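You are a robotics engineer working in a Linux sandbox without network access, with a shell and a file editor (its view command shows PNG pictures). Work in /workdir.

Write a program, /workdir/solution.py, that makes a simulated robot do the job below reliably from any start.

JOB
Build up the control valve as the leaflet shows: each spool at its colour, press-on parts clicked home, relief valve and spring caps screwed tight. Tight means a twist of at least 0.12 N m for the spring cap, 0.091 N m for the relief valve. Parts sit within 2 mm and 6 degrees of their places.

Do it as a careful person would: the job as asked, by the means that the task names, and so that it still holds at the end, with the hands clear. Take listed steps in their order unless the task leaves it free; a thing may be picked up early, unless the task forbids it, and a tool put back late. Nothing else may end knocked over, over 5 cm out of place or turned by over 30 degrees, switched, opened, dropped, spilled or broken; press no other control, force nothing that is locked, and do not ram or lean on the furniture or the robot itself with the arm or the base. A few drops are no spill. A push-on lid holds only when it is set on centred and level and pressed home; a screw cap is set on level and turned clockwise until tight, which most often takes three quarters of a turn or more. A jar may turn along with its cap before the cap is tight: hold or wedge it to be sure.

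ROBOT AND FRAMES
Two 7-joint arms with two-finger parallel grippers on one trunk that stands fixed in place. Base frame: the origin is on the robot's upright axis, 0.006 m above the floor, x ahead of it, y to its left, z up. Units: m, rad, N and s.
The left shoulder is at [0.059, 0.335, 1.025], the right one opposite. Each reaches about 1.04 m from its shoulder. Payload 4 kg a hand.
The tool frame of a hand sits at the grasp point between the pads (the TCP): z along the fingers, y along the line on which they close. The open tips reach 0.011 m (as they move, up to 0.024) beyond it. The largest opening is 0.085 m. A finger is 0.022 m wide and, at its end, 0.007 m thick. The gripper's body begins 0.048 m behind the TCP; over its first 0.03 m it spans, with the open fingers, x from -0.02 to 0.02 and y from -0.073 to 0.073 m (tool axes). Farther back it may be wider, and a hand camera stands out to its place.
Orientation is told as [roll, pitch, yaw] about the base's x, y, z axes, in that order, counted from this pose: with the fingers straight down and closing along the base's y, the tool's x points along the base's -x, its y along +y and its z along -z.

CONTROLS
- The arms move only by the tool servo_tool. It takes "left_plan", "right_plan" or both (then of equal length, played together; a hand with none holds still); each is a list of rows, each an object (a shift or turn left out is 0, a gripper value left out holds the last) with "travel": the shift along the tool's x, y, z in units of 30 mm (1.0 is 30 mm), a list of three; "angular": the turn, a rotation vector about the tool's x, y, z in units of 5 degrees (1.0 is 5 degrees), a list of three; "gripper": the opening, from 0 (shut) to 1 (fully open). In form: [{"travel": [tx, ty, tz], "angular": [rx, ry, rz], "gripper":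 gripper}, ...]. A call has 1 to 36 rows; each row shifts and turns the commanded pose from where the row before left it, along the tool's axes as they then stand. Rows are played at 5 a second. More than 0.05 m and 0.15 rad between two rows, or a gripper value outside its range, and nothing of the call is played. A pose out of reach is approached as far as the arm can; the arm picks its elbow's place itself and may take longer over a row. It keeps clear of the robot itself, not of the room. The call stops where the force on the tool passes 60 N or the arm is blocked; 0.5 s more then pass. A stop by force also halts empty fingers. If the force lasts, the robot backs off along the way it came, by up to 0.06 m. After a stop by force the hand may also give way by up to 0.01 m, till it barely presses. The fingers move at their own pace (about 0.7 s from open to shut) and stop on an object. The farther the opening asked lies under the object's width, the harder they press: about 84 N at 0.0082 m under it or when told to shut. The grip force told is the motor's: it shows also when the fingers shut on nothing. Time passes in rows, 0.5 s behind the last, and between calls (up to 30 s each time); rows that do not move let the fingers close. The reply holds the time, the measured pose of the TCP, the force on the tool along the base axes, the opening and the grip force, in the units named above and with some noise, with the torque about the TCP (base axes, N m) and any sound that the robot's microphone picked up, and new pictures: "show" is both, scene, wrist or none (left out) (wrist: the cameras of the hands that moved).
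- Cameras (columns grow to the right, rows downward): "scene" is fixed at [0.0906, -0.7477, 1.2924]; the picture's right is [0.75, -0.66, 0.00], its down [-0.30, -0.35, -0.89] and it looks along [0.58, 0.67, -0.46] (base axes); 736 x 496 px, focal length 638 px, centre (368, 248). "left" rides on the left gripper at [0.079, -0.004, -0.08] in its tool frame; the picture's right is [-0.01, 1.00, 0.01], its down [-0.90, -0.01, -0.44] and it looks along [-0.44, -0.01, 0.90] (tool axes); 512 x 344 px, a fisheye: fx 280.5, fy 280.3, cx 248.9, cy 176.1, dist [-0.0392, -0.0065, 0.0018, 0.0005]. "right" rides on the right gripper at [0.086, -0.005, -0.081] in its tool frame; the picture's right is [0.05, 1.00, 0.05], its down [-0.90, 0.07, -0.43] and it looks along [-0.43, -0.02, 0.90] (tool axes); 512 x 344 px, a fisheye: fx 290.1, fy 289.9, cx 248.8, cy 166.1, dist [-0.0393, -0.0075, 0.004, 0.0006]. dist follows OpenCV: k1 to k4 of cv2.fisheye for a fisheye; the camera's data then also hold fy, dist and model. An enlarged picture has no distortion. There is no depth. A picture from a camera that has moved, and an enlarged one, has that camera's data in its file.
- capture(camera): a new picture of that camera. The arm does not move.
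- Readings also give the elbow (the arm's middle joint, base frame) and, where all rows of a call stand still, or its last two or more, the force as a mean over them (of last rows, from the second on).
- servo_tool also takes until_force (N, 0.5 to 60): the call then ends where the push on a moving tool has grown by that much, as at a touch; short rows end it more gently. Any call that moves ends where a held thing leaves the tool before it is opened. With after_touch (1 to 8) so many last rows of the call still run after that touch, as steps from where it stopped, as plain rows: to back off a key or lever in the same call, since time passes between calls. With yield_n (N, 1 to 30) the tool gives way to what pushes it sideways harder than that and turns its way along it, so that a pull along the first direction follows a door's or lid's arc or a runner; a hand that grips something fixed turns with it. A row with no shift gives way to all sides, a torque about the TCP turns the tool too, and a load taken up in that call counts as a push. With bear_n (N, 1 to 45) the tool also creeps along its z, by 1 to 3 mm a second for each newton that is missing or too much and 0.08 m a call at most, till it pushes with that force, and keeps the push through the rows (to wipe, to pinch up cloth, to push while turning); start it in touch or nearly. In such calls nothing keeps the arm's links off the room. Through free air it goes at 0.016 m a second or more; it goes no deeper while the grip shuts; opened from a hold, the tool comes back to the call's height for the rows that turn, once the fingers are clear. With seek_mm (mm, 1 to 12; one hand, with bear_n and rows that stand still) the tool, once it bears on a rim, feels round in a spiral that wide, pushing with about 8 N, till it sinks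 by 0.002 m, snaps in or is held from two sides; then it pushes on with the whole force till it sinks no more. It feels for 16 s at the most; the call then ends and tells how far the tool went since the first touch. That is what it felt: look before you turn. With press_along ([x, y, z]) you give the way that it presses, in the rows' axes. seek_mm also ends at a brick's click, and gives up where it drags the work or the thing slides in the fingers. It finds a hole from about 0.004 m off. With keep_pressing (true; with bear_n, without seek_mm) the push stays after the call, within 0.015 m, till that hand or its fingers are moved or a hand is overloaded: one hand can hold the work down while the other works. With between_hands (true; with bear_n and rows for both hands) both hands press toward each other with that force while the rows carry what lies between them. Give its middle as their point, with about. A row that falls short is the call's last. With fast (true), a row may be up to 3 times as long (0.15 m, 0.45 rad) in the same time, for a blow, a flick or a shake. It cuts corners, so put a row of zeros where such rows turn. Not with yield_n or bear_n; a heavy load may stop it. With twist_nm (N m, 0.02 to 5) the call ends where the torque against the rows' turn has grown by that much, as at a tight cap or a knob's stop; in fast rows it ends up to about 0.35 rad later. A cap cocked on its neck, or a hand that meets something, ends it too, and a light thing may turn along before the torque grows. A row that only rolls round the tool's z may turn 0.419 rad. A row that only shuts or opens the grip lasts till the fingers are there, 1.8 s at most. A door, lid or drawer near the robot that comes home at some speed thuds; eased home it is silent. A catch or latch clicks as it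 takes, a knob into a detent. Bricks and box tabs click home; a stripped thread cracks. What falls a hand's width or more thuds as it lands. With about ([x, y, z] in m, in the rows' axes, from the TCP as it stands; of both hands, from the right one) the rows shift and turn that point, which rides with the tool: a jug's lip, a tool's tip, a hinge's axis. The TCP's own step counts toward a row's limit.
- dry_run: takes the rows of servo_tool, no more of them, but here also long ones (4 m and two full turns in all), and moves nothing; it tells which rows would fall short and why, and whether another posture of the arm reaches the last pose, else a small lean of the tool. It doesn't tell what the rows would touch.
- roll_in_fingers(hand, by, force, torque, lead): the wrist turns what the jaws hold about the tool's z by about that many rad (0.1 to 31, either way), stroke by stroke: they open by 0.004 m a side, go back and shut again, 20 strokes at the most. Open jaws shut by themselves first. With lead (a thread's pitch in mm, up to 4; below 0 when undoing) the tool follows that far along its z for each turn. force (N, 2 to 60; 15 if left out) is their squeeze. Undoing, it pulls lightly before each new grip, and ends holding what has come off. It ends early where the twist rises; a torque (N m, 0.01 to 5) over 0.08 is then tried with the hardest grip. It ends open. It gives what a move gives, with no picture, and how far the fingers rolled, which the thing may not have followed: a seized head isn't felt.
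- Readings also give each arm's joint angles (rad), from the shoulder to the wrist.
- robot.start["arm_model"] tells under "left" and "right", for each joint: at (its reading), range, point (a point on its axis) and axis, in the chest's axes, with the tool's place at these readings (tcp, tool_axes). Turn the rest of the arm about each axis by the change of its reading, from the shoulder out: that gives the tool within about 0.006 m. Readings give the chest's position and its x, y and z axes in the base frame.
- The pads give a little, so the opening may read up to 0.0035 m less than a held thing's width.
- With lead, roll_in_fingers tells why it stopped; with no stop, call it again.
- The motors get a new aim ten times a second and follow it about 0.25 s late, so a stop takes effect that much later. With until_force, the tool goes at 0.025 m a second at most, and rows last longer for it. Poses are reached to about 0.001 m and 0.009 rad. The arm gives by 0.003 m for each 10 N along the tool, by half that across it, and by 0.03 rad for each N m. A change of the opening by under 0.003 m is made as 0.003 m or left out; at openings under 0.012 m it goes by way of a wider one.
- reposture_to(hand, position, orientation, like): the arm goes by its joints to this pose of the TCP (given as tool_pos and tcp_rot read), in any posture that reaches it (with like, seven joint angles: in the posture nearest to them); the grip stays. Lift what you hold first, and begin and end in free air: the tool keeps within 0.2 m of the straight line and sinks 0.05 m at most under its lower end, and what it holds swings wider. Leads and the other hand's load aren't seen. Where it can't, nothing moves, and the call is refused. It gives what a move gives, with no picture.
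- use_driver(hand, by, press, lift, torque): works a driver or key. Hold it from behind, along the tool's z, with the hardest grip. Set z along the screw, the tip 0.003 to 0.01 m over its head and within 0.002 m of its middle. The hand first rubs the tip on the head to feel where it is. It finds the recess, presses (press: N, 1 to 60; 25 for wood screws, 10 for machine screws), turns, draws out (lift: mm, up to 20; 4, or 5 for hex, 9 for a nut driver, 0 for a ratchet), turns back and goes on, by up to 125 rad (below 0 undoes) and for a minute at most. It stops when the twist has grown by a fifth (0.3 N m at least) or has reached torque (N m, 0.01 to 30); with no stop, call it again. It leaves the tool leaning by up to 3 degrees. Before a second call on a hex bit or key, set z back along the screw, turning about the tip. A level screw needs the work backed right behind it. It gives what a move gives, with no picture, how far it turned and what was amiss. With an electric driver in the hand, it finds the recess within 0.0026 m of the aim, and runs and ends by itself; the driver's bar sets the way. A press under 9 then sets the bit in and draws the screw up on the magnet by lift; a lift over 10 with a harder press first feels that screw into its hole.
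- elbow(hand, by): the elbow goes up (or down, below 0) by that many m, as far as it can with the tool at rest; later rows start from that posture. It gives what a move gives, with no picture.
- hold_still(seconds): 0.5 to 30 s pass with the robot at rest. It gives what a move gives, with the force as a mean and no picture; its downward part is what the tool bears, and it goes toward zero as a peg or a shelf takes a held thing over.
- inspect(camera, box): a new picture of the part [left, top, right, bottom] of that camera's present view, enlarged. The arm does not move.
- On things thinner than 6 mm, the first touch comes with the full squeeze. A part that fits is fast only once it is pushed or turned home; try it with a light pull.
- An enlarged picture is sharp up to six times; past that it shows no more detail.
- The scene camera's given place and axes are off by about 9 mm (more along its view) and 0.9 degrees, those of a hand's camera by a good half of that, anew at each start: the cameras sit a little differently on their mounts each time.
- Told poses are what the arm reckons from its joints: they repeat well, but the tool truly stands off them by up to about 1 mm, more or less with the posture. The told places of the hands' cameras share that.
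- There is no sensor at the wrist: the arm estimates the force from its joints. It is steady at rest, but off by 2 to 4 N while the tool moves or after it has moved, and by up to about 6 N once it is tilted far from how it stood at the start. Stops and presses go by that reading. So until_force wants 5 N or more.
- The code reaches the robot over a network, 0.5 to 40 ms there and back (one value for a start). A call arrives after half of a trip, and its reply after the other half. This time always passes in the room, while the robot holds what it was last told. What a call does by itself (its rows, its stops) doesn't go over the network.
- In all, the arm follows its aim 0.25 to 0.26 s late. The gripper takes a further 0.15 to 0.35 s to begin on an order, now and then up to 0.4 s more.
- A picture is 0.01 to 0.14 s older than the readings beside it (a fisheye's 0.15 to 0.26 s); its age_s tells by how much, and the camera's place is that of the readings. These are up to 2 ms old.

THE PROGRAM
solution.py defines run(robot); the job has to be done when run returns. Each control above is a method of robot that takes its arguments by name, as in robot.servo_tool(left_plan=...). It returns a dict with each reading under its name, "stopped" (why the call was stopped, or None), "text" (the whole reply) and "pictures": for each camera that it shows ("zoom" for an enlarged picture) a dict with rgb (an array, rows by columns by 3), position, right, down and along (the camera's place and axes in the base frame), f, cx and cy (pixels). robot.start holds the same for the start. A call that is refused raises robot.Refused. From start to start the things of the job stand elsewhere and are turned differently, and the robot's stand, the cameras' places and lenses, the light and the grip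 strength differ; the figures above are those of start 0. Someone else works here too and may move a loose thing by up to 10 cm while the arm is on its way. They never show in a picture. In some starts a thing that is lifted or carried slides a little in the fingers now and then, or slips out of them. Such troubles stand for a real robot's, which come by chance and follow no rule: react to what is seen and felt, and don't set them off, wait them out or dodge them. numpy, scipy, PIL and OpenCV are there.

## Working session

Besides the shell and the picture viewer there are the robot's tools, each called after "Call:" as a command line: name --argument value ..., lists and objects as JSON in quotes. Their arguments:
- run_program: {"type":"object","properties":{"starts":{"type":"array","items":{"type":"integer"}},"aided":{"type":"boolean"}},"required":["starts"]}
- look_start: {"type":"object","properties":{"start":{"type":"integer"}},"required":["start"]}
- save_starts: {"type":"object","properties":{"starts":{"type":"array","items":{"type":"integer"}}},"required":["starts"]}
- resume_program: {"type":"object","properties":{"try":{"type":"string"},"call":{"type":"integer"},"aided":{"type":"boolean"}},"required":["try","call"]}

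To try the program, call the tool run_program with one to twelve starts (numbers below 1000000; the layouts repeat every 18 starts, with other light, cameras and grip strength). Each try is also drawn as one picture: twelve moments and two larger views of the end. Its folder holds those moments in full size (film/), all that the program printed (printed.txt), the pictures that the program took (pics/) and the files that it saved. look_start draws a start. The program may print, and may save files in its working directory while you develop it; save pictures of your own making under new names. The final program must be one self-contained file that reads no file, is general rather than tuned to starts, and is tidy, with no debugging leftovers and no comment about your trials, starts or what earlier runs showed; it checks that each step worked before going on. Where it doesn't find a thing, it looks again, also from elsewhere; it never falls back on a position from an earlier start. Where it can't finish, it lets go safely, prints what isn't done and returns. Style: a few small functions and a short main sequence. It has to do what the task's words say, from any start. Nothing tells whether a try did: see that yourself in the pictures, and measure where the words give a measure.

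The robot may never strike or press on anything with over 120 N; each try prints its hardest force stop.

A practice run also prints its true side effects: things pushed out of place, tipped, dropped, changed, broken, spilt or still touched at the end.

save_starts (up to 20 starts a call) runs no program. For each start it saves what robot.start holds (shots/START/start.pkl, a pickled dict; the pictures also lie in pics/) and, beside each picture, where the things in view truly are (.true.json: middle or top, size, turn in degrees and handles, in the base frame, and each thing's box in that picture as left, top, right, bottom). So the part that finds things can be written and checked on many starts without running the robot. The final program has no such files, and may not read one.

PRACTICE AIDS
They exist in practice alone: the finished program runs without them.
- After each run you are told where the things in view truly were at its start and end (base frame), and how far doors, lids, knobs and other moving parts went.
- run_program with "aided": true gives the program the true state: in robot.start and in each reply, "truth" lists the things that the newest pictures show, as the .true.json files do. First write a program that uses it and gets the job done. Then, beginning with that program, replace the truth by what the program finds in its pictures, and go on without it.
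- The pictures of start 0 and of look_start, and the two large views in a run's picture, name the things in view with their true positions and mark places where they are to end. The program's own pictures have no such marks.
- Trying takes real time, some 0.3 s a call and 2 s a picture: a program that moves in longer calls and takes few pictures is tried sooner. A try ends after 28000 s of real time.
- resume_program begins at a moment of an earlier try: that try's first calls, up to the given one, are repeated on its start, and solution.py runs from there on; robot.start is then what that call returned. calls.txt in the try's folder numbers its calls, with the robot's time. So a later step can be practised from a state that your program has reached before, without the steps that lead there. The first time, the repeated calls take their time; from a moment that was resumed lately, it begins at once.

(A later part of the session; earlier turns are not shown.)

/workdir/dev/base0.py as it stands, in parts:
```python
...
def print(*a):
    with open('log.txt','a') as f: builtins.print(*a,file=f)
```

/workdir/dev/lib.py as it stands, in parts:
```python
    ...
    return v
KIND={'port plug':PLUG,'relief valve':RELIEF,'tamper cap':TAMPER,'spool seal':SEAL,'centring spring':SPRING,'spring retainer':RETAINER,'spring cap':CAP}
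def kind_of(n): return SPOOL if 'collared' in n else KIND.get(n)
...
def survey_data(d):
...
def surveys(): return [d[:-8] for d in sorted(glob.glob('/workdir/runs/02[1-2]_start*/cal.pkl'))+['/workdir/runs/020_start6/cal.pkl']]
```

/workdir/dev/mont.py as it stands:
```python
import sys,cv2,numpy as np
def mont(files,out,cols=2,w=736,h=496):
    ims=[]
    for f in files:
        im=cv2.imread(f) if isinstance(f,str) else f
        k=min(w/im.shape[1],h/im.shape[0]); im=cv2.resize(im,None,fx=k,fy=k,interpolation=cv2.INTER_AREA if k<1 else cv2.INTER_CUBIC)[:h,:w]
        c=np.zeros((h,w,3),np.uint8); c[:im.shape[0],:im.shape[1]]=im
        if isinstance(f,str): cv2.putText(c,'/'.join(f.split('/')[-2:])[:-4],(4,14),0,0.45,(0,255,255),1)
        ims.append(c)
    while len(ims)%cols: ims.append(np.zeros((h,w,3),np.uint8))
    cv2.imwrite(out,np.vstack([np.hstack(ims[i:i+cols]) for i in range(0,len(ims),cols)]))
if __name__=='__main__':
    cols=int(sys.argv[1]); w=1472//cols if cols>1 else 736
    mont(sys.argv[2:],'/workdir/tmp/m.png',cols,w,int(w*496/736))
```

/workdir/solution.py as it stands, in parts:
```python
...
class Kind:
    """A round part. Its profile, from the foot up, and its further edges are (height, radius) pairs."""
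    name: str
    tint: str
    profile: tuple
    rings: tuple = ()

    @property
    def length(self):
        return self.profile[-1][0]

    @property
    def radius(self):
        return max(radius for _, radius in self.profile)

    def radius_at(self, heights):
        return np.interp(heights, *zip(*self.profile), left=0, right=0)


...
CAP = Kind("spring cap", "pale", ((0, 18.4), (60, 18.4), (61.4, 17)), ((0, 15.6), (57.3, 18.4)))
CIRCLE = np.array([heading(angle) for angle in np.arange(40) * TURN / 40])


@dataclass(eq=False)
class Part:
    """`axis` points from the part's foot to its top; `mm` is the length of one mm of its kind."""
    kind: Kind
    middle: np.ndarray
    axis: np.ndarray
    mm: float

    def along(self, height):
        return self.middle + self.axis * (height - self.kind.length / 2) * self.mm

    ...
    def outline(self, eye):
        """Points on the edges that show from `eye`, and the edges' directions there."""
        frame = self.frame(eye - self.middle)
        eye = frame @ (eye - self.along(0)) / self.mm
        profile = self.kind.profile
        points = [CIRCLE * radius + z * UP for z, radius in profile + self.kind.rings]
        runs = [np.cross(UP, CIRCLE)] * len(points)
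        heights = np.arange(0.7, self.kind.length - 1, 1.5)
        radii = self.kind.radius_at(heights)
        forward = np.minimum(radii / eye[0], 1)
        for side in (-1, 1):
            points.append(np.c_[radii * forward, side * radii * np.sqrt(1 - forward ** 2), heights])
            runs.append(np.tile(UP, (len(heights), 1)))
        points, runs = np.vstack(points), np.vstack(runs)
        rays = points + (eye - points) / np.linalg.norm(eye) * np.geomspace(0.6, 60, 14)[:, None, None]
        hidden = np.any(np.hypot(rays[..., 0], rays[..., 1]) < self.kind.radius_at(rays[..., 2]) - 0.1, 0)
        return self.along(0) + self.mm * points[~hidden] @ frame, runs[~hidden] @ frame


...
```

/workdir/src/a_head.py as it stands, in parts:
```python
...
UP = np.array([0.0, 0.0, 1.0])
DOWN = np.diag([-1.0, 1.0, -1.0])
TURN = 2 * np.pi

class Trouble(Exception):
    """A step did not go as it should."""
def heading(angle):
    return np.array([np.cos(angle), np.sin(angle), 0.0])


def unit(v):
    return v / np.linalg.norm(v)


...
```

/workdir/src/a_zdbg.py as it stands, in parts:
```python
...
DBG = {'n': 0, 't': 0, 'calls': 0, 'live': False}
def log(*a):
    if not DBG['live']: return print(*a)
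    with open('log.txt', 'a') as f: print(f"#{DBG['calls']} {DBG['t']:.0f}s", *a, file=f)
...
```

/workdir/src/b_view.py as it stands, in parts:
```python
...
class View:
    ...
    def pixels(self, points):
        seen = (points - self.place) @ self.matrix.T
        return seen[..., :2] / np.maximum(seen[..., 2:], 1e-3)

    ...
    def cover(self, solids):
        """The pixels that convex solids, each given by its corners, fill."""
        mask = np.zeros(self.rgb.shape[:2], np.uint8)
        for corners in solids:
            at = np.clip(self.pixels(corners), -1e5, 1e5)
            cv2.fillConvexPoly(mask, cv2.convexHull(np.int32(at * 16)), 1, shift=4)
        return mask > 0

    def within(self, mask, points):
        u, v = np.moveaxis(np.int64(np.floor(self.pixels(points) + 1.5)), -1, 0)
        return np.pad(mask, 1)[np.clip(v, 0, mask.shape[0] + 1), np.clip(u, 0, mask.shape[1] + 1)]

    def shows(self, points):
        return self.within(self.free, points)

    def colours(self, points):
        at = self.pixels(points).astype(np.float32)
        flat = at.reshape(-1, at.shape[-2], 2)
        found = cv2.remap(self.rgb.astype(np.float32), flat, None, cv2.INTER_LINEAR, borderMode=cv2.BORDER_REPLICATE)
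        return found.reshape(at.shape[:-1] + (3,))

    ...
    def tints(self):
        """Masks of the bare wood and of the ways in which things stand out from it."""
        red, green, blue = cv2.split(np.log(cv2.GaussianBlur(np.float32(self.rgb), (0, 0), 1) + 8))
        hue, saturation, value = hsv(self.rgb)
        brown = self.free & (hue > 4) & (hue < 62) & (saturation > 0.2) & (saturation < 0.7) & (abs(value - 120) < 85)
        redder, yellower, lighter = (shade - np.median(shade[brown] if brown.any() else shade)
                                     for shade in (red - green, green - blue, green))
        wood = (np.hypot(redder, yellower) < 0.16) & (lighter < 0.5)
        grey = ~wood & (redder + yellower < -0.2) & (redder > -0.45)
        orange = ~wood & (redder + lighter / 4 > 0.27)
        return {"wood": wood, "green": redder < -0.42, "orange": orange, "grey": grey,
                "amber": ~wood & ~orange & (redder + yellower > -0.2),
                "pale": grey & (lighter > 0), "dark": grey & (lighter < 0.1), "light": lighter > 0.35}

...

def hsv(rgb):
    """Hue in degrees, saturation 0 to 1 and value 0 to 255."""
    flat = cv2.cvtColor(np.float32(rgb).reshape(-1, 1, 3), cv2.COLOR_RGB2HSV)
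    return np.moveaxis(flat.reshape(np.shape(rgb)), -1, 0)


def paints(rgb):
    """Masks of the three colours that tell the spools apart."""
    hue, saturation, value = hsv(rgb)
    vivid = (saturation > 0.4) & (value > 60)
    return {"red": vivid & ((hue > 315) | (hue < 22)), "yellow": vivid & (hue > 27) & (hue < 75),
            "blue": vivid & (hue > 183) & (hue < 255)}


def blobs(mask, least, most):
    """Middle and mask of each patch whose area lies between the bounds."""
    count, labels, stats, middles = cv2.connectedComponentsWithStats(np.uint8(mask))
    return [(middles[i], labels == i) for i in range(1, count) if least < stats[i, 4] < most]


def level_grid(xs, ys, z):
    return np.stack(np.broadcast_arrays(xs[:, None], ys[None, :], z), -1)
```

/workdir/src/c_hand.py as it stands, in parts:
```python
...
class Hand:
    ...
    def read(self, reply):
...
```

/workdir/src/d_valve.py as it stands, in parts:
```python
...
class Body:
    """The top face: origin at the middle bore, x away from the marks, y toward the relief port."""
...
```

View /workdir/tmp/m.png

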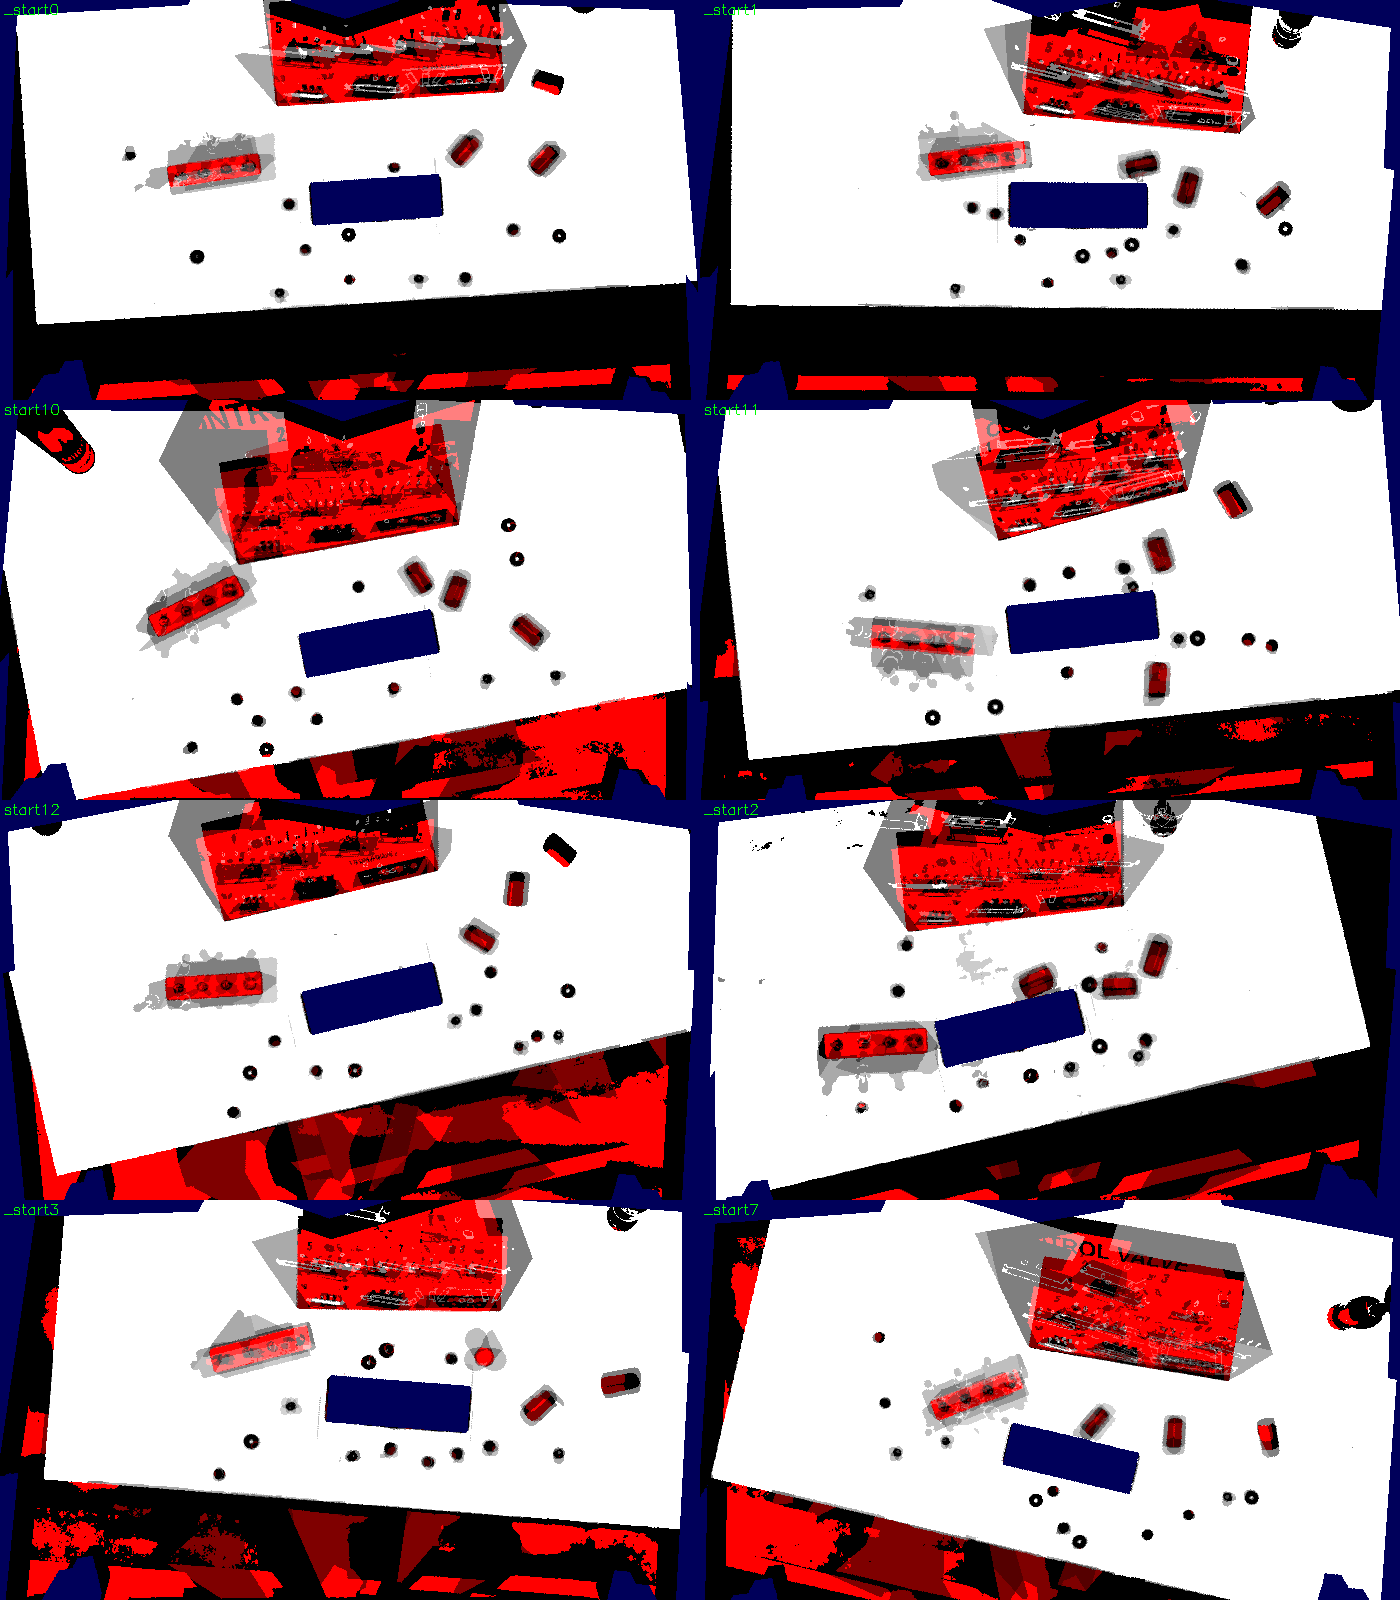

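```bash
cd /workdir && python3 - <<'EOF'
s=open('src/a_head.py').read()
s=s.replace('''def unit(v):''','''CIRCLE = np.array([heading(angle) for angle in np.arange(40) * TURN / 40])


def unit(v):''')
open('src/a_head.py','w').write(s)
s=open('src/b_view.py').read()
s=s.replace('''        mask = np.zeros(self.rgb.shape[:2], np.uint8)
        for corners in solids:
            at = np.clip(self.pixels(corners), -1e5, 1e5)
            cv2.fillConvexPoly(mask, cv2.convexHull(np.int32(at * 16)), 1, shift=4)
        return mask > 0
''','''        return filled(self.rgb.shape[:2], [self.pixels(solid) for solid in solids])
''')
s=s.replace('''def hsv(rgb):''','''def filled(shape, outlines):
    """A mask with the convex hull of each outline, given as (column, row) pairs, filled in."""
    mask = np.zeros(shape, np.uint8)
    for outline in outlines:
        cv2.fillConvexPoly(mask, cv2.convexHull(np.int32(np.clip(outline, -1e4, 1e4) * 16)), 1, shift=4)
    return mask > 0


def hsv(rgb):''')
s=s.replace('''"amber": ~wood & ~orange & (redder + yellower > -0.2),''','''"amber": ~wood & ~orange & ((redder + yellower > -0.2) | (value > 250)),''')
open('src/b_view.py','w').write(s)
EOF
cat > src/e_parts.py <<'EOF'
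# ---------------------------------------------------------------- the loose parts

@dataclass(frozen=True)
class Kind:
    """A round part. Its profile, from the foot up, and its further edges are (height, radius) pairs."""
    name: str
    tint: str
    profile: tuple
    grip: tuple             # the heights between which the pads take it
    rings: tuple = ()
    ribs: tuple = ()        # the heights at which it is knurled
    squeeze: float = 0.0035

    @property
    def length(self):
        return self.profile[-1][0]

    @property
    def radius(self):
        return max(radius for _, radius in self.profile)

    def radius_at(self, heights):
        return np.interp(heights, *zip(*self.profile), left=0, right=0)


PLUG = Kind("port plug", "pale", ((0, 7.8), (8.2, 8.2), (8.2, 10.9), (10.4, 10.9), (10.4, 7), (22.2, 7), (23, 6.2)),
            grip=(13.5, 22.2))
RELIEF = Kind("relief valve", "grey", ((0, 7), (22, 7), (22, 9), (33.6, 9), (33.6, 13.4), (47.6, 13.4), (47.6, 5), (64, 5)),
              grip=(37, 47.6), squeeze=0.007)
TAMPER = Kind("tamper cap", "orange", ((0, 8.9), (18.6, 8.9), (20, 7.5)), grip=(6, 18.6), rings=((0, 5.3), (14.8, 8.9)))
SEAL = Kind("seal", "green", ((0, 11.8), (10, 11.8)), grip=(4, 10), rings=((0, 8.3), (10, 8.3), (10, 9.7), (10, 10.6)))
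SPOOL = Kind("spool", "grey", ((0, 7.5), (91.8, 7.5), (91.8, 10.3), (97.8, 10.3), (97.8, 5.9), (131, 5.9), (132, 4.9)),
             grip=(104, 131), squeeze=0.008)
SPRING = Kind("spring", "dark", ((0, 8.8), (24.8, 9.1), (25.8, 8.4)), grip=(10, 24.8), rings=((0, 6.9), (25.8, 6.9)))
RETAINER = Kind("retainer", "amber", ((0, 9.9), (11.3, 9.9), (12.1, 9.2)), grip=(3, 11.3), rings=((0, 6.2),))
CAP = Kind("spring cap", "grey", ((0, 18.4), (60, 18.4), (61.4, 17)), grip=(30, 60), rings=((0, 15.6), (57.3, 18.4)),
           ribs=(44, 47, 50, 53, 55), squeeze=0.008)
KINDS = PLUG, RELIEF, TAMPER, SEAL, SPOOL, SPRING, RETAINER, CAP


@dataclass(eq=False)
class Part:
    """`axis` points from the part's foot to its top; `mm` is the length of one mm of its kind."""
    kind: Kind
    middle: np.ndarray
    axis: np.ndarray
    mm: float
    colour: str = ""

    def along(self, height):
        return self.middle + self.axis * (height - self.kind.length / 2) * self.mm

    def frame(self, toward):
        front = unit(toward - (toward @ self.axis) * self.axis)
        return np.array([front, np.cross(self.axis, front), self.axis])

    def ring(self, height, radius):
        return self.along(height) + radius * self.mm * CIRCLE @ self.frame(np.array([0.31, 0.57, 0.76]))

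    def solids(self):
        return [np.vstack(pair) for pair in itertools.pairwise(self.ring(*step) for step in self.kind.profile)]

    def resting(self, spot, axis):
        """The same part as it would rest on that spot."""
        rise = self.kind.length / 2 if abs(axis[2]) > 0.5 else self.kind.radius
        return replace(self, middle=spot + rise * self.mm * UP, axis=axis)

    def outline(self, eye):
        """Points on the edges that show from `eye`, and the edges' directions there."""
        frame = self.frame(eye - self.middle)
        eye = frame @ (eye - self.along(0)) / self.mm
        kind = self.kind
        points = [CIRCLE * radius + z * UP for z, radius in kind.profile + kind.rings]
        runs = [np.cross(UP, CIRCLE)] * len(points)
        points += [CIRCLE[CIRCLE[:, 0] > 0.5] * kind.radius + z * UP for z in kind.ribs]
        heights = np.arange(0.7, kind.length - 1, 1.5)
        radii = kind.radius_at(heights)
        forward = np.minimum(radii / eye[0], 1)
        points += [np.c_[radii * forward, side * radii * np.sqrt(1 - forward ** 2), heights] for side in (-1, 1)]
        runs += [np.tile(UP, (len(line), 1)) for line in points[len(runs):]]
        points, runs = np.vstack(points), np.vstack(runs)
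        rays = points + (eye - points) / np.linalg.norm(eye) * np.geomspace(0.6, 60, 14)[:, None, None]
        hidden = np.any(np.hypot(rays[..., 0], rays[..., 1]) < kind.radius_at(rays[..., 2]) - 0.1, 0)
        return self.along(0) + self.mm * points[~hidden] @ frame, runs[~hidden] @ frame


def fit_edges(views, part, ground, shifts=np.eye(3)[:2], span=0.004):
    """Shifts the part, and turns it if it lies, till its edges are those of the pictures; also tells how well."""
    spin = UP * (abs(part.axis[2]) < 0.5)
    steps = np.array(list(itertools.product((0, -1, 1, -2, 2), repeat=len(shifts) + int(spin[2]))))
    lever = max(part.kind.length / 2, part.kind.radius) * part.mm
    for step in span / 2 ** np.arange(1, np.log2(span / 0.0001)):
        moves = step * steps[:, :len(shifts)] @ np.array(shifts)
        turns = Rotation.from_rotvec(step / lever * steps[:, -1:] * spin).as_matrix()
        strengths = []
        for view in views:
            points, runs = part.outline(view.place)
            shown = view.shows(points) & ~ground.hides(points, view.place)
            points = (points[shown] - part.middle) @ turns.transpose(0, 2, 1) + part.middle + moves[:, None]
            strengths.append(view.edges(points, runs[shown] @ turns.transpose(0, 2, 1), 0.5 * step))
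        strengths = np.hstack(strengths)
        best = np.argmax(strengths.sum(1))
        part = replace(part, middle=part.middle + moves[best], axis=turns[best] @ part.axis)
    return part, strengths[best].sum() / (len(strengths[best]) + 10)


def fit_tint(views, part, span):
    """Shifts the part to where its tint fills its outline and ends there; also tells how well."""
    half = int((span + np.hypot(part.kind.length / 2, part.kind.radius) * part.mm * 1.3) / CELL) + 3
    line = np.arange(-half, half + 1) * CELL
    grid = level_grid(line, line, 0) + part.middle
    corners, scores = np.vstack(part.solids()), 0
    for view in views:
        rays = corners - view.place
        shadow = view.place + rays * (part.middle[2] - view.place[2]) / rays[:, 2:]
        inside = np.float32(filled(grid.shape[:2], [(shadow - grid[0, 0])[:, 1::-1] / CELL]))
        core, rim = cv2.erode(inside, None), cv2.dilate(inside, None) - inside
        tint = np.where(view.shows(grid), view.within(view.tints[part.kind.tint], grid), 0.3)
        scores = scores + cv2.filter2D(tint, -1, core / core.sum() - rim / rim.sum()) / len(views)
    scores[np.linalg.norm(grid - part.middle, axis=-1) > span] = -1
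    best = np.unravel_index(np.argmax(cv2.blur(scores, (3, 3))), scores.shape)
    return replace(part, middle=grid[best]), scores[best]


def paint_at(views, points):
    """The spool colour that most of these points have, or none."""
    seen = np.vstack([view.colours(points)[view.shows(points)] for view in views])
    count, name = max((mask.sum(), name) for name, mask in paints(seen).items())
    return name if count > 0.2 * len(seen) else ""


def identify(views, spot, mm, ground, kinds=KINDS):
    """The part that rests at this spot, on whichever face, or None."""
    found = []
    for kind in kinds:
        part, span = Part(kind, spot, UP, mm), max(0.008, 0.3 * kind.length * mm)
        lying = [fit_tint(views, part.resting(spot, axis), span) for axis in CIRCLE[:20:1 if kind.length > 30 else 2]]
        for part, fill in (fit_tint(views, part.resting(spot, UP), span), max(lying, key=lambda fit: fit[1])):
            for way in (1, -1) * int(fill > 0.3):
                fitted, edges = fit_edges(views, replace(part, axis=way * part.axis), ground)
                found.append((edges + 0.3 * fill + 0.02 * fitted.axis[2], edges, fill, fitted))
    found.sort(key=lambda fit: -fit[0])
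    DBG['found'] = found  #DBG
    return found[0][-1] if found and found[0][0] > 0.4 else None


EOF
cat > src/f_bench.py <<'EOF'
# ---------------------------------------------------------------- the bench

MAP_X, MAP_Y = np.arange(0.1, 1.15, CELL), np.arange(-0.75, 0.75, CELL)
RACK = np.array([(-100, 100), (-22, 22), (0, 69)])
SLOTS = np.outer([-1.5, -0.5, 0.5, 1.5], [49.85, 0, 0])


def cells(points):
    return (points[..., :2] - [MAP_X[0], MAP_Y[0]]) / CELL


class Ground:
    """A map of heights."""

    def __init__(self, heights, solids=()):
        self.heights = np.full((len(MAP_X), len(MAP_Y)), heights, np.float32)
        for solid in solids:
            under = filled(self.heights.shape, [cells(solid)[:, ::-1]])
            self.heights[under] = np.maximum(self.heights[under], solid[:, 2].max())

    def under(self, points):
        i, j = np.moveaxis(np.int64(cells(points) + 0.5), -1, 0)
        return self.heights[i.clip(0, len(MAP_X) - 1), j.clip(0, len(MAP_Y) - 1)]

    def clearance(self, points):
        return np.min(points[..., 2] - self.under(points))

    def widened(self, margin):
        size = 2 * round(margin / CELL) + 1
        return Ground(cv2.dilate(self.heights, cv2.getStructuringElement(cv2.MORPH_ELLIPSE, (size, size))))

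    def hides(self, points, eye):
        rays = points + (eye - points) * np.linspace(0.005, 0.5, 30)[:, None, None]
        return np.any(rays[..., 2] < self.under(rays) - 0.002, 0)


def share(views, tint, z, solids=()):
    """For each cell of the map at that height: in what share of the pictures it has this tint; NaN if in none."""
    grid, seen, tinted = level_grid(MAP_X, MAP_Y, z), 0, 0
    for view in views:
        free = view.free & ~ndimage.binary_dilation(view.cover(solids), iterations=2)
        state = view.within(free * (1 + np.uint8(view.tints[tint])), grid)
        seen, tinted = seen + (state > 0), tinted + (state > 1)
    return tinted / np.where(seen, seen, np.nan)


def find_rack(views, table, mm):
    """The rack, by its light top."""
    light = np.nan_to_num(share(views, "light", table + RACK[2, 1] * mm), nan=0.5)
    fits = []
    for yaw in np.radians(np.arange(0, 180, 3)):
        outline = Body(np.zeros(3), yaw, mm).at(corners(RACK))[:, 1::-1] / CELL + 70
        inside = np.float32(filled((141, 141), [outline]))
        rim = cv2.dilate(inside, None, iterations=4) - inside
        _, score, _, (j, i) = cv2.minMaxLoc(cv2.filter2D(light, -1, inside / inside.sum() - 1.5 * rim / rim.sum()))
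        fits.append((score, yaw, MAP_X[i], MAP_Y[j]))
    score, yaw, x, y = max(fits)
    log('rack', score, yaw, x, y)  #DBG
    if score < 0.35:
        raise Trouble("the rack does not show")
    return Body(np.array([x, y, table]), yaw, mm)


def racked(views, slot, mm, ground):
    """The spool or relief valve that stands in this slot, or None."""
    views = [view for view in views if view.shows(slot + 100 * mm * UP)]
    spool, edges = fit_edges(views, Part(SPOOL, slot + 70.2 * mm * UP, UP, mm), ground)
    spool.colour = paint_at(views, np.vstack([spool.ring(97.8, 8.5), spool.ring(95, 9.5)]))
    valve, edges2 = fit_edges(views, Part(RELIEF, slot + 74 * mm * UP, UP, mm), ground)
    log('slot', spool.colour, round(edges, 2), round(edges2, 2), (spool.middle - slot)[:2], (valve.middle - slot)[:2])  #DBG
    return spool if spool.colour else valve


class Bench:
    """What is known of the bench: the fixed things, the loose parts and the parts already fitted."""

    def __init__(self, body):
        self.body, self.mm = body, body.mm
        self.table = body.origin[2] - 105 * body.mm
        self.loose, self.fitted = [], []

    def chart(self, views):
        """Maps it all anew from pictures taken from high above."""
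        rack = find_rack(views, self.table, self.mm)
        solids = self.body.solids() + [rack.at(corners(RACK))]
        self.fixed = Ground(self.table, solids)
        self.loose = list(filter(None, (racked(views, slot, self.mm, self.fixed) for slot in rack.at(SLOTS))))
        solids += [solid for part in self.loose + self.fitted for solid in part.solids()]
        wood = share(views, "wood", self.table + 0.005, solids)
        top = max((mask for _, mask in blobs(wood > 0.5, 2000, np.inf)), key=np.sum)
        self.top = ndimage.binary_erosion(filled(top.shape, [np.argwhere(top)[:, ::-1]]), iterations=2)
        covered = ndimage.binary_fill_holes(ndimage.binary_closing((wood < 0.3) & self.top))
        for (j, i), mask in blobs(ndimage.binary_opening(covered, iterations=2), 25, np.inf):
            spot = np.array([MAP_X[round(i)], MAP_Y[round(j)], self.table])
            seeing = [view for view in views if view.shows(spot) and not self.fixed.hides(spot[None] + 0.005 * UP, view.place)[0]]
            part = identify(seeing, spot, self.mm, self.fixed) if mask.sum() < 1500 and seeing else None
            log('spot', spot[:2], mask.sum(), len(seeing), *[f"| {f[3].kind.name} {f[3].axis[2]:.0f} {f[0]:.2f} e{f[1]:.2f} f{f[2]:.2f}" for f in DBG['found'][:3]] if mask.sum() < 1500 else '')  #DBG
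            if part:
                self.loose.append(part)


EOF
sed -i 's/^TURN = 2 \* np.pi/TURN = 2 * np.pi\nCELL = 0.002/' src/a_head.py
cat > tmp/t11.py <<'EOF'
exec(open('/workdir/dev/lib.py').read())
for d in surveys():
    if sys.argv[1:] and d.split('start')[1] not in sys.argv[1:]: continue
    V,b,P=survey_data(d); B=Bench(b); t0=time.time(); B.chart(V); print('==',d[-8:],len(B.loose),'time',round(time.time()-t0,1))
    for p in P:
        q=min(B.loose,key=lambda q:np.linalg.norm(q.middle-p.middle)); e=np.linalg.norm(q.middle-p.middle)
        if q.kind is not p.kind or e>0.003 or abs(q.axis@p.axis)<0.99 or q.axis[2]<-0.5 or q.colour not in p.name: print('   WRONG',p.name,p.middle,q.kind.name,q.colour,q.axis,round(e*1000,1))
EOF
python3 tmp/t11.py 0 2
```

```text
rack 0.5808252347633241 1.5707963267948966 0.29200000000000015 -0.4039999999999997
slot  0.09 0.08 [-0.0059  0.0026] [ 0.0037 -0.0003]
slot  0.11 0.11 [-0.0069  0.0049] [0.0077 0.    ]
slot  0.12 0.12 [-0.0076  0.0045] [0.0044 0.0034]
slot  0.13 0.17 [0.0048 0.0062] [0.0014 0.0016]
spot [0.464 0.14 ] 59 5 | spring 1 0.72 e0.43 f0.87 | spring -1 0.68 e0.44 f0.87 | spring 0 0.52 e0.32 f0.65
spot [0.49  0.002] 58 2 | retainer 1 0.79 e0.61 f0.53 | port plug -1 0.63 e0.53 f0.42 | retainer -1 0.62 e0.49 f0.53
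spot [ 0.494 -0.232] 91 4 | tamper cap 1 0.78 e0.48 f0.95 | tamper cap -1 0.70 e0.44 f0.95 | tamper cap 0 0.62 e0.36 f0.87
spot [ 0.492 -0.138] 61 5 | spring 1 0.69 e0.44 f0.76 | spring -1 0.65 e0.45 f0.76 | spring 0 0.50 e0.31 f0.62
spot [0.536 0.304] 153 4 | seal 1 0.75 e0.51 f0.74 | seal -1 0.74 e0.54 f0.74 | seal 0 0.48 e0.31 f0.56
spot [0.552 0.088] 80 5 | retainer 1 0.83 e0.56 f0.83 | retainer -1 0.69 e0.46 f0.83 | port plug -1 0.53 e0.44 f0.35
spot [ 0.578 -0.42 ] 138 3 | seal 1 0.71 e0.50 f0.61 | seal -1 0.70 e0.54 f0.61 | seal 0 0.45 e0.33 f0.40
spot [0.58  0.002] 143 2 | seal 1 0.72 e0.49 f0.70 | seal -1 0.72 e0.53 f0.70 | seal 0 0.45 e0.29 f0.55
spot [ 0.59  -0.328] 91 4 | port plug 1 0.78 e0.53 f0.77 | port plug -1 0.74 e0.53 f0.77 | port plug 0 0.59 e0.33 f0.89
spot [0.64 0.12] 86 6 | port plug 1 0.80 e0.52 f0.85 | port plug -1 0.72 e0.49 f0.85 | port plug 0 0.60 e0.33 f0.92
spot [0.71  0.266] 1890 4
spot [ 0.728 -0.39 ] 396 3 | spring cap 0 0.69 e0.45 f0.83 | spring cap 0 0.67 e0.42 f0.83 | relief valve 0 0.38 e0.25 f0.44
spot [ 0.714 -0.088] 62 3 | retainer 1 0.87 e0.62 f0.77 | retainer -1 0.72 e0.51 f0.77 | retainer 0 0.53 e0.35 f0.58
spot [ 0.75 -0.23] 525 4 | spring cap 0 0.70 e0.45 f0.83 | spring cap 0 0.70 e0.45 f0.83 | spring cap 1 0.40 e0.24 f0.48
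spot [0.738 0.438] 49 3 | spring 1 0.68 e0.41 f0.84 | spring -1 0.67 e0.43 f0.84 | spring 0 0.53 e0.31 f0.74
spot [ 0.898 -0.078] 10937 2
spot [ 0.884 -0.398] 525 1 | spring cap 0 0.70 e0.43 f0.90 | spring cap 0 0.68 e0.41 f0.90 | spring cap 1 0.50 e0.29 f0.65
spot [ 1.004 -0.072] 9115 1
spot [ 1.03  -0.468] 96 1 | retainer 0 0.44 e0.26 f0.58 | retainer 0 0.43 e0.26 f0.58 | retainer 1 0.43 e0.27 f0.45
== 1_start0 20 time 15.8
   WRONG red-collared spool [0.706 0.294 0.799] spring  [0. 0. 1.] 155.4
   WRONG yellow-collared spool [0.713 0.248 0.799] port plug  [0. 0. 1.] 156.3
   WRONG blue-collared spool [0.699 0.339 0.799] spring  [0. 0. 1.] 117.7
   WRONG relief valve [0.72  0.202 0.803] port plug  [0. 0. 1.] 127.8
rack 0.4682567024768405 1.6231562043547265 0.5640000000000004 0.346000000000001
slot  0.24 0.47 [-0.0025 -0.0039] [-0.0012  0.0013]
slot red 0.42 0.28 [-0.0014  0.0012] [-0.0019 -0.002 ]
slot yellow 0.41 0.3 [-0.0019  0.0015] [0.0039 0.0005]
slot blue 0.43 0.31 [-0.0016  0.0021] [0.0034 0.006 ]
spot [0.436 0.188] 111 4 | port plug 1 0.75 e0.57 f0.52 | port plug -1 0.62 e0.49 f0.52 | port plug 0 0.51 e0.33 f0.61
spot [0.482 0.134] 46 4 | retainer 1 0.81 e0.63 f0.53 | retainer -1 0.60 e0.46 f0.53 | retainer 0 0.45 e0.33 f0.39
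spot [0.496 0.038] 163 2 | seal -1 0.75 e0.60 f0.57 | seal 1 0.73 e0.54 f0.57 | seal 0 0.47 e0.33 f0.49
spot [ 0.514 -0.042] 70 3 | spring 1 0.75 e0.48 f0.83 | spring -1 0.72 e0.49 f0.83 | spring 0 0.50 e0.31 f0.65
spot [ 0.536 -0.178] 79 4 | spring 1 0.72 e0.47 f0.78 | spring -1 0.69 e0.48 f0.78 | spring 0 0.50 e0.31 f0.65
spot [ 0.556 -0.1  ] 170 5 | seal -1 0.78 e0.59 f0.72 | seal 1 0.78 e0.54 f0.72 | seal 0 0.47 e0.35 f0.41
spot [ 0.568 -0.192] 124 5 | port plug 1 0.85 e0.59 f0.79 | port plug -1 0.73 e0.52 f0.79 | port plug 0 0.59 e0.33 f0.87
spot [0.684 0.026] 762 3 | spring cap 0 0.65 e0.47 f0.59 | spring cap 0 0.64 e0.46 f0.59 | relief valve 0 0.41 e0.27 f0.46
spot [ 0.676 -0.138] 595 6 | spring cap 0 0.67 e0.49 f0.62 | spring cap 0 0.67 e0.48 f0.62 | relief valve 0 0.39 e0.26 f0.44
spot [0.666 0.302] 105 4 | tamper cap 1 0.86 e0.55 f0.94 | tamper cap -1 0.70 e0.43 f0.94 | tamper cap 0 0.62 e0.36 f0.86
spot [ 0.68 -0.08] 191 5 | seal -1 0.71 e0.55 f0.61 | seal 1 0.71 e0.50 f0.61 | seal 0 0.46 e0.32 f0.47
spot [ 0.732 -0.212] 617 4 | spring cap 0 0.73 e0.50 f0.77 | spring cap 0 0.73 e0.50 f0.77 | spring cap 1 0.40 e0.24 f0.48
spot [ 0.754 -0.104] 81 4 | retainer 1 0.85 e0.63 f0.66 | retainer -1 0.64 e0.46 f0.66 | retainer 0 0.47 e0.33 f0.48
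spot [0.758 0.286] 86 4 | spring 1 0.73 e0.46 f0.84 | spring -1 0.69 e0.46 f0.84 | spring 0 0.48 e0.26 f0.73
spot [0.922 0.084] 24055 2
spot [0.958 0.564] 29 1 | retainer 1 0.22 e0.08 f0.39 | retainer 0 0.20 e0.07 f0.46 | retainer 0 0.20 e0.06 f0.46
spot [ 1.014 -0.228] 675 2 | relief valve 0 0.38 e0.26 f0.42 | relief valve 0 0.37 e0.25 f0.42 | spring cap 0 0.31 e0.21 f0.33
spot [1.038 0.266] 82 2 | retainer 0 0.26 e0.15 f0.39 | retainer 0 0.26 e0.14 f0.39 | retainer 1 0.24 e0.12 f0.31
spot [ 1.068 -0.172] 141 1 | spring 0 0.52 e0.42 f0.35 | spring 0 0.51 e0.41 f0.35 | retainer 1 0.32 e0.21 f0.31
spot [ 1.068 -0.264] 36 1 | spring 0 0.51 e0.41 f0.33 | spring 0 0.50 e0.40 f0.33
== 1_start2 20 time 17.3
   WRONG spool seal [0.498 0.038 0.738] seal  [ 0.  0. -1.] 1.1
   WRONG spool seal [ 0.68  -0.079  0.738] seal  [ 0.  0. -1.] 0.9
   WRONG spool seal [ 0.557 -0.1    0.738] seal  [ 0.  0. -1.] 0.8
   WRONG spring retainer [0.433 0.377 0.739] spool yellow [0. 0. 1.] 143.7
```

```bash
cd /workdir && cat > tmp/t12.py <<'EOF'
exec(open('/workdir/dev/lib.py').read())
ims=[]
for st in (0,4):
    d=f'/workdir/runs/011_start{st}/'
    for l in open(d+'log.txt'):
        if l.strip().endswith(('spool seal','spring cap')):
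            n=int(l.split()[0][1:]); ims.append(d+f'c{n:04d}.png')
print(ims)
for d in ('016','017'):
    print(sorted(glob.glob(f'/workdir/runs/{d}_start4/c0*.png')))
mont(ims,'/workdir/tmp/m.png',3,500,500)
EOF
python3 tmp/t12.py; grep -n "cap" runs/01[67]_start4/log.txt | head -8 | cut -c1-150
```

```text
['/workdir/runs/011_start0/c0049.png', '/workdir/runs/011_start0/c0051.png', '/workdir/runs/011_start0/c0085.png', '/workdir/runs/011_start4/c0047.png', '/workdir/runs/011_start4/c0081.png']
['/workdir/runs/016_start4/c0008.png', '/workdir/runs/016_start4/c0011.png', '/workdir/runs/016_start4/c0019.png', '/workdir/runs/016_start4/c0025.png', '/workdir/runs/016_start4/c0028.png', '/workdir/runs/016_start4/c0033.png', '/workdir/runs/016_start4/c0041.png', '/workdir/runs/016_start4/c0044.png', '/workdir/runs/016_start4/c0049.png', '/workdir/runs/016_start4/c0061.png', '/workdir/runs/016_start4/c0064.png', '/workdir/runs/016_start4/c0069.png', '/workdir/runs/016_start4/c0076.png', '/workdir/runs/016_start4/c0081.png', '/workdir/runs/016_start4/c0088.png']
['/workdir/runs/017_start4/c0005.png', '/workdir/runs/017_start4/c0007.png', '/workdir/runs/017_start4/c0016.png']
runs/016_start4/log.txt:57:#79 529s [cap] r p=[ 0.702  -0.2322  0.7565] a=[ 4.572  0.96  -0.007] F=[ 0.1 -0.9  0. ] Tz=0.09 w=0.0399 gf=36.9
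runs/017_start4/log.txt:2:#7 553s    T spring cap [0.573, -0.091, 0.901] [0.868, 0.934] 0 82.0
runs/017_start4/log.txt:5:#10 556s    T spring cap [0.572, -0.092, 0.885] [0.852, 0.918] 0 83.0
runs/017_start4/log.txt:7:#12 622s    T spring cap [0.572, -0.092, 0.88] [0.848, 0.913] 0 -168.0
runs/017_start4/log.txt:9:#14 662s    T spring cap [0.572, -0.092, 0.879] [0.846, 0.912] 0 -111.0
```

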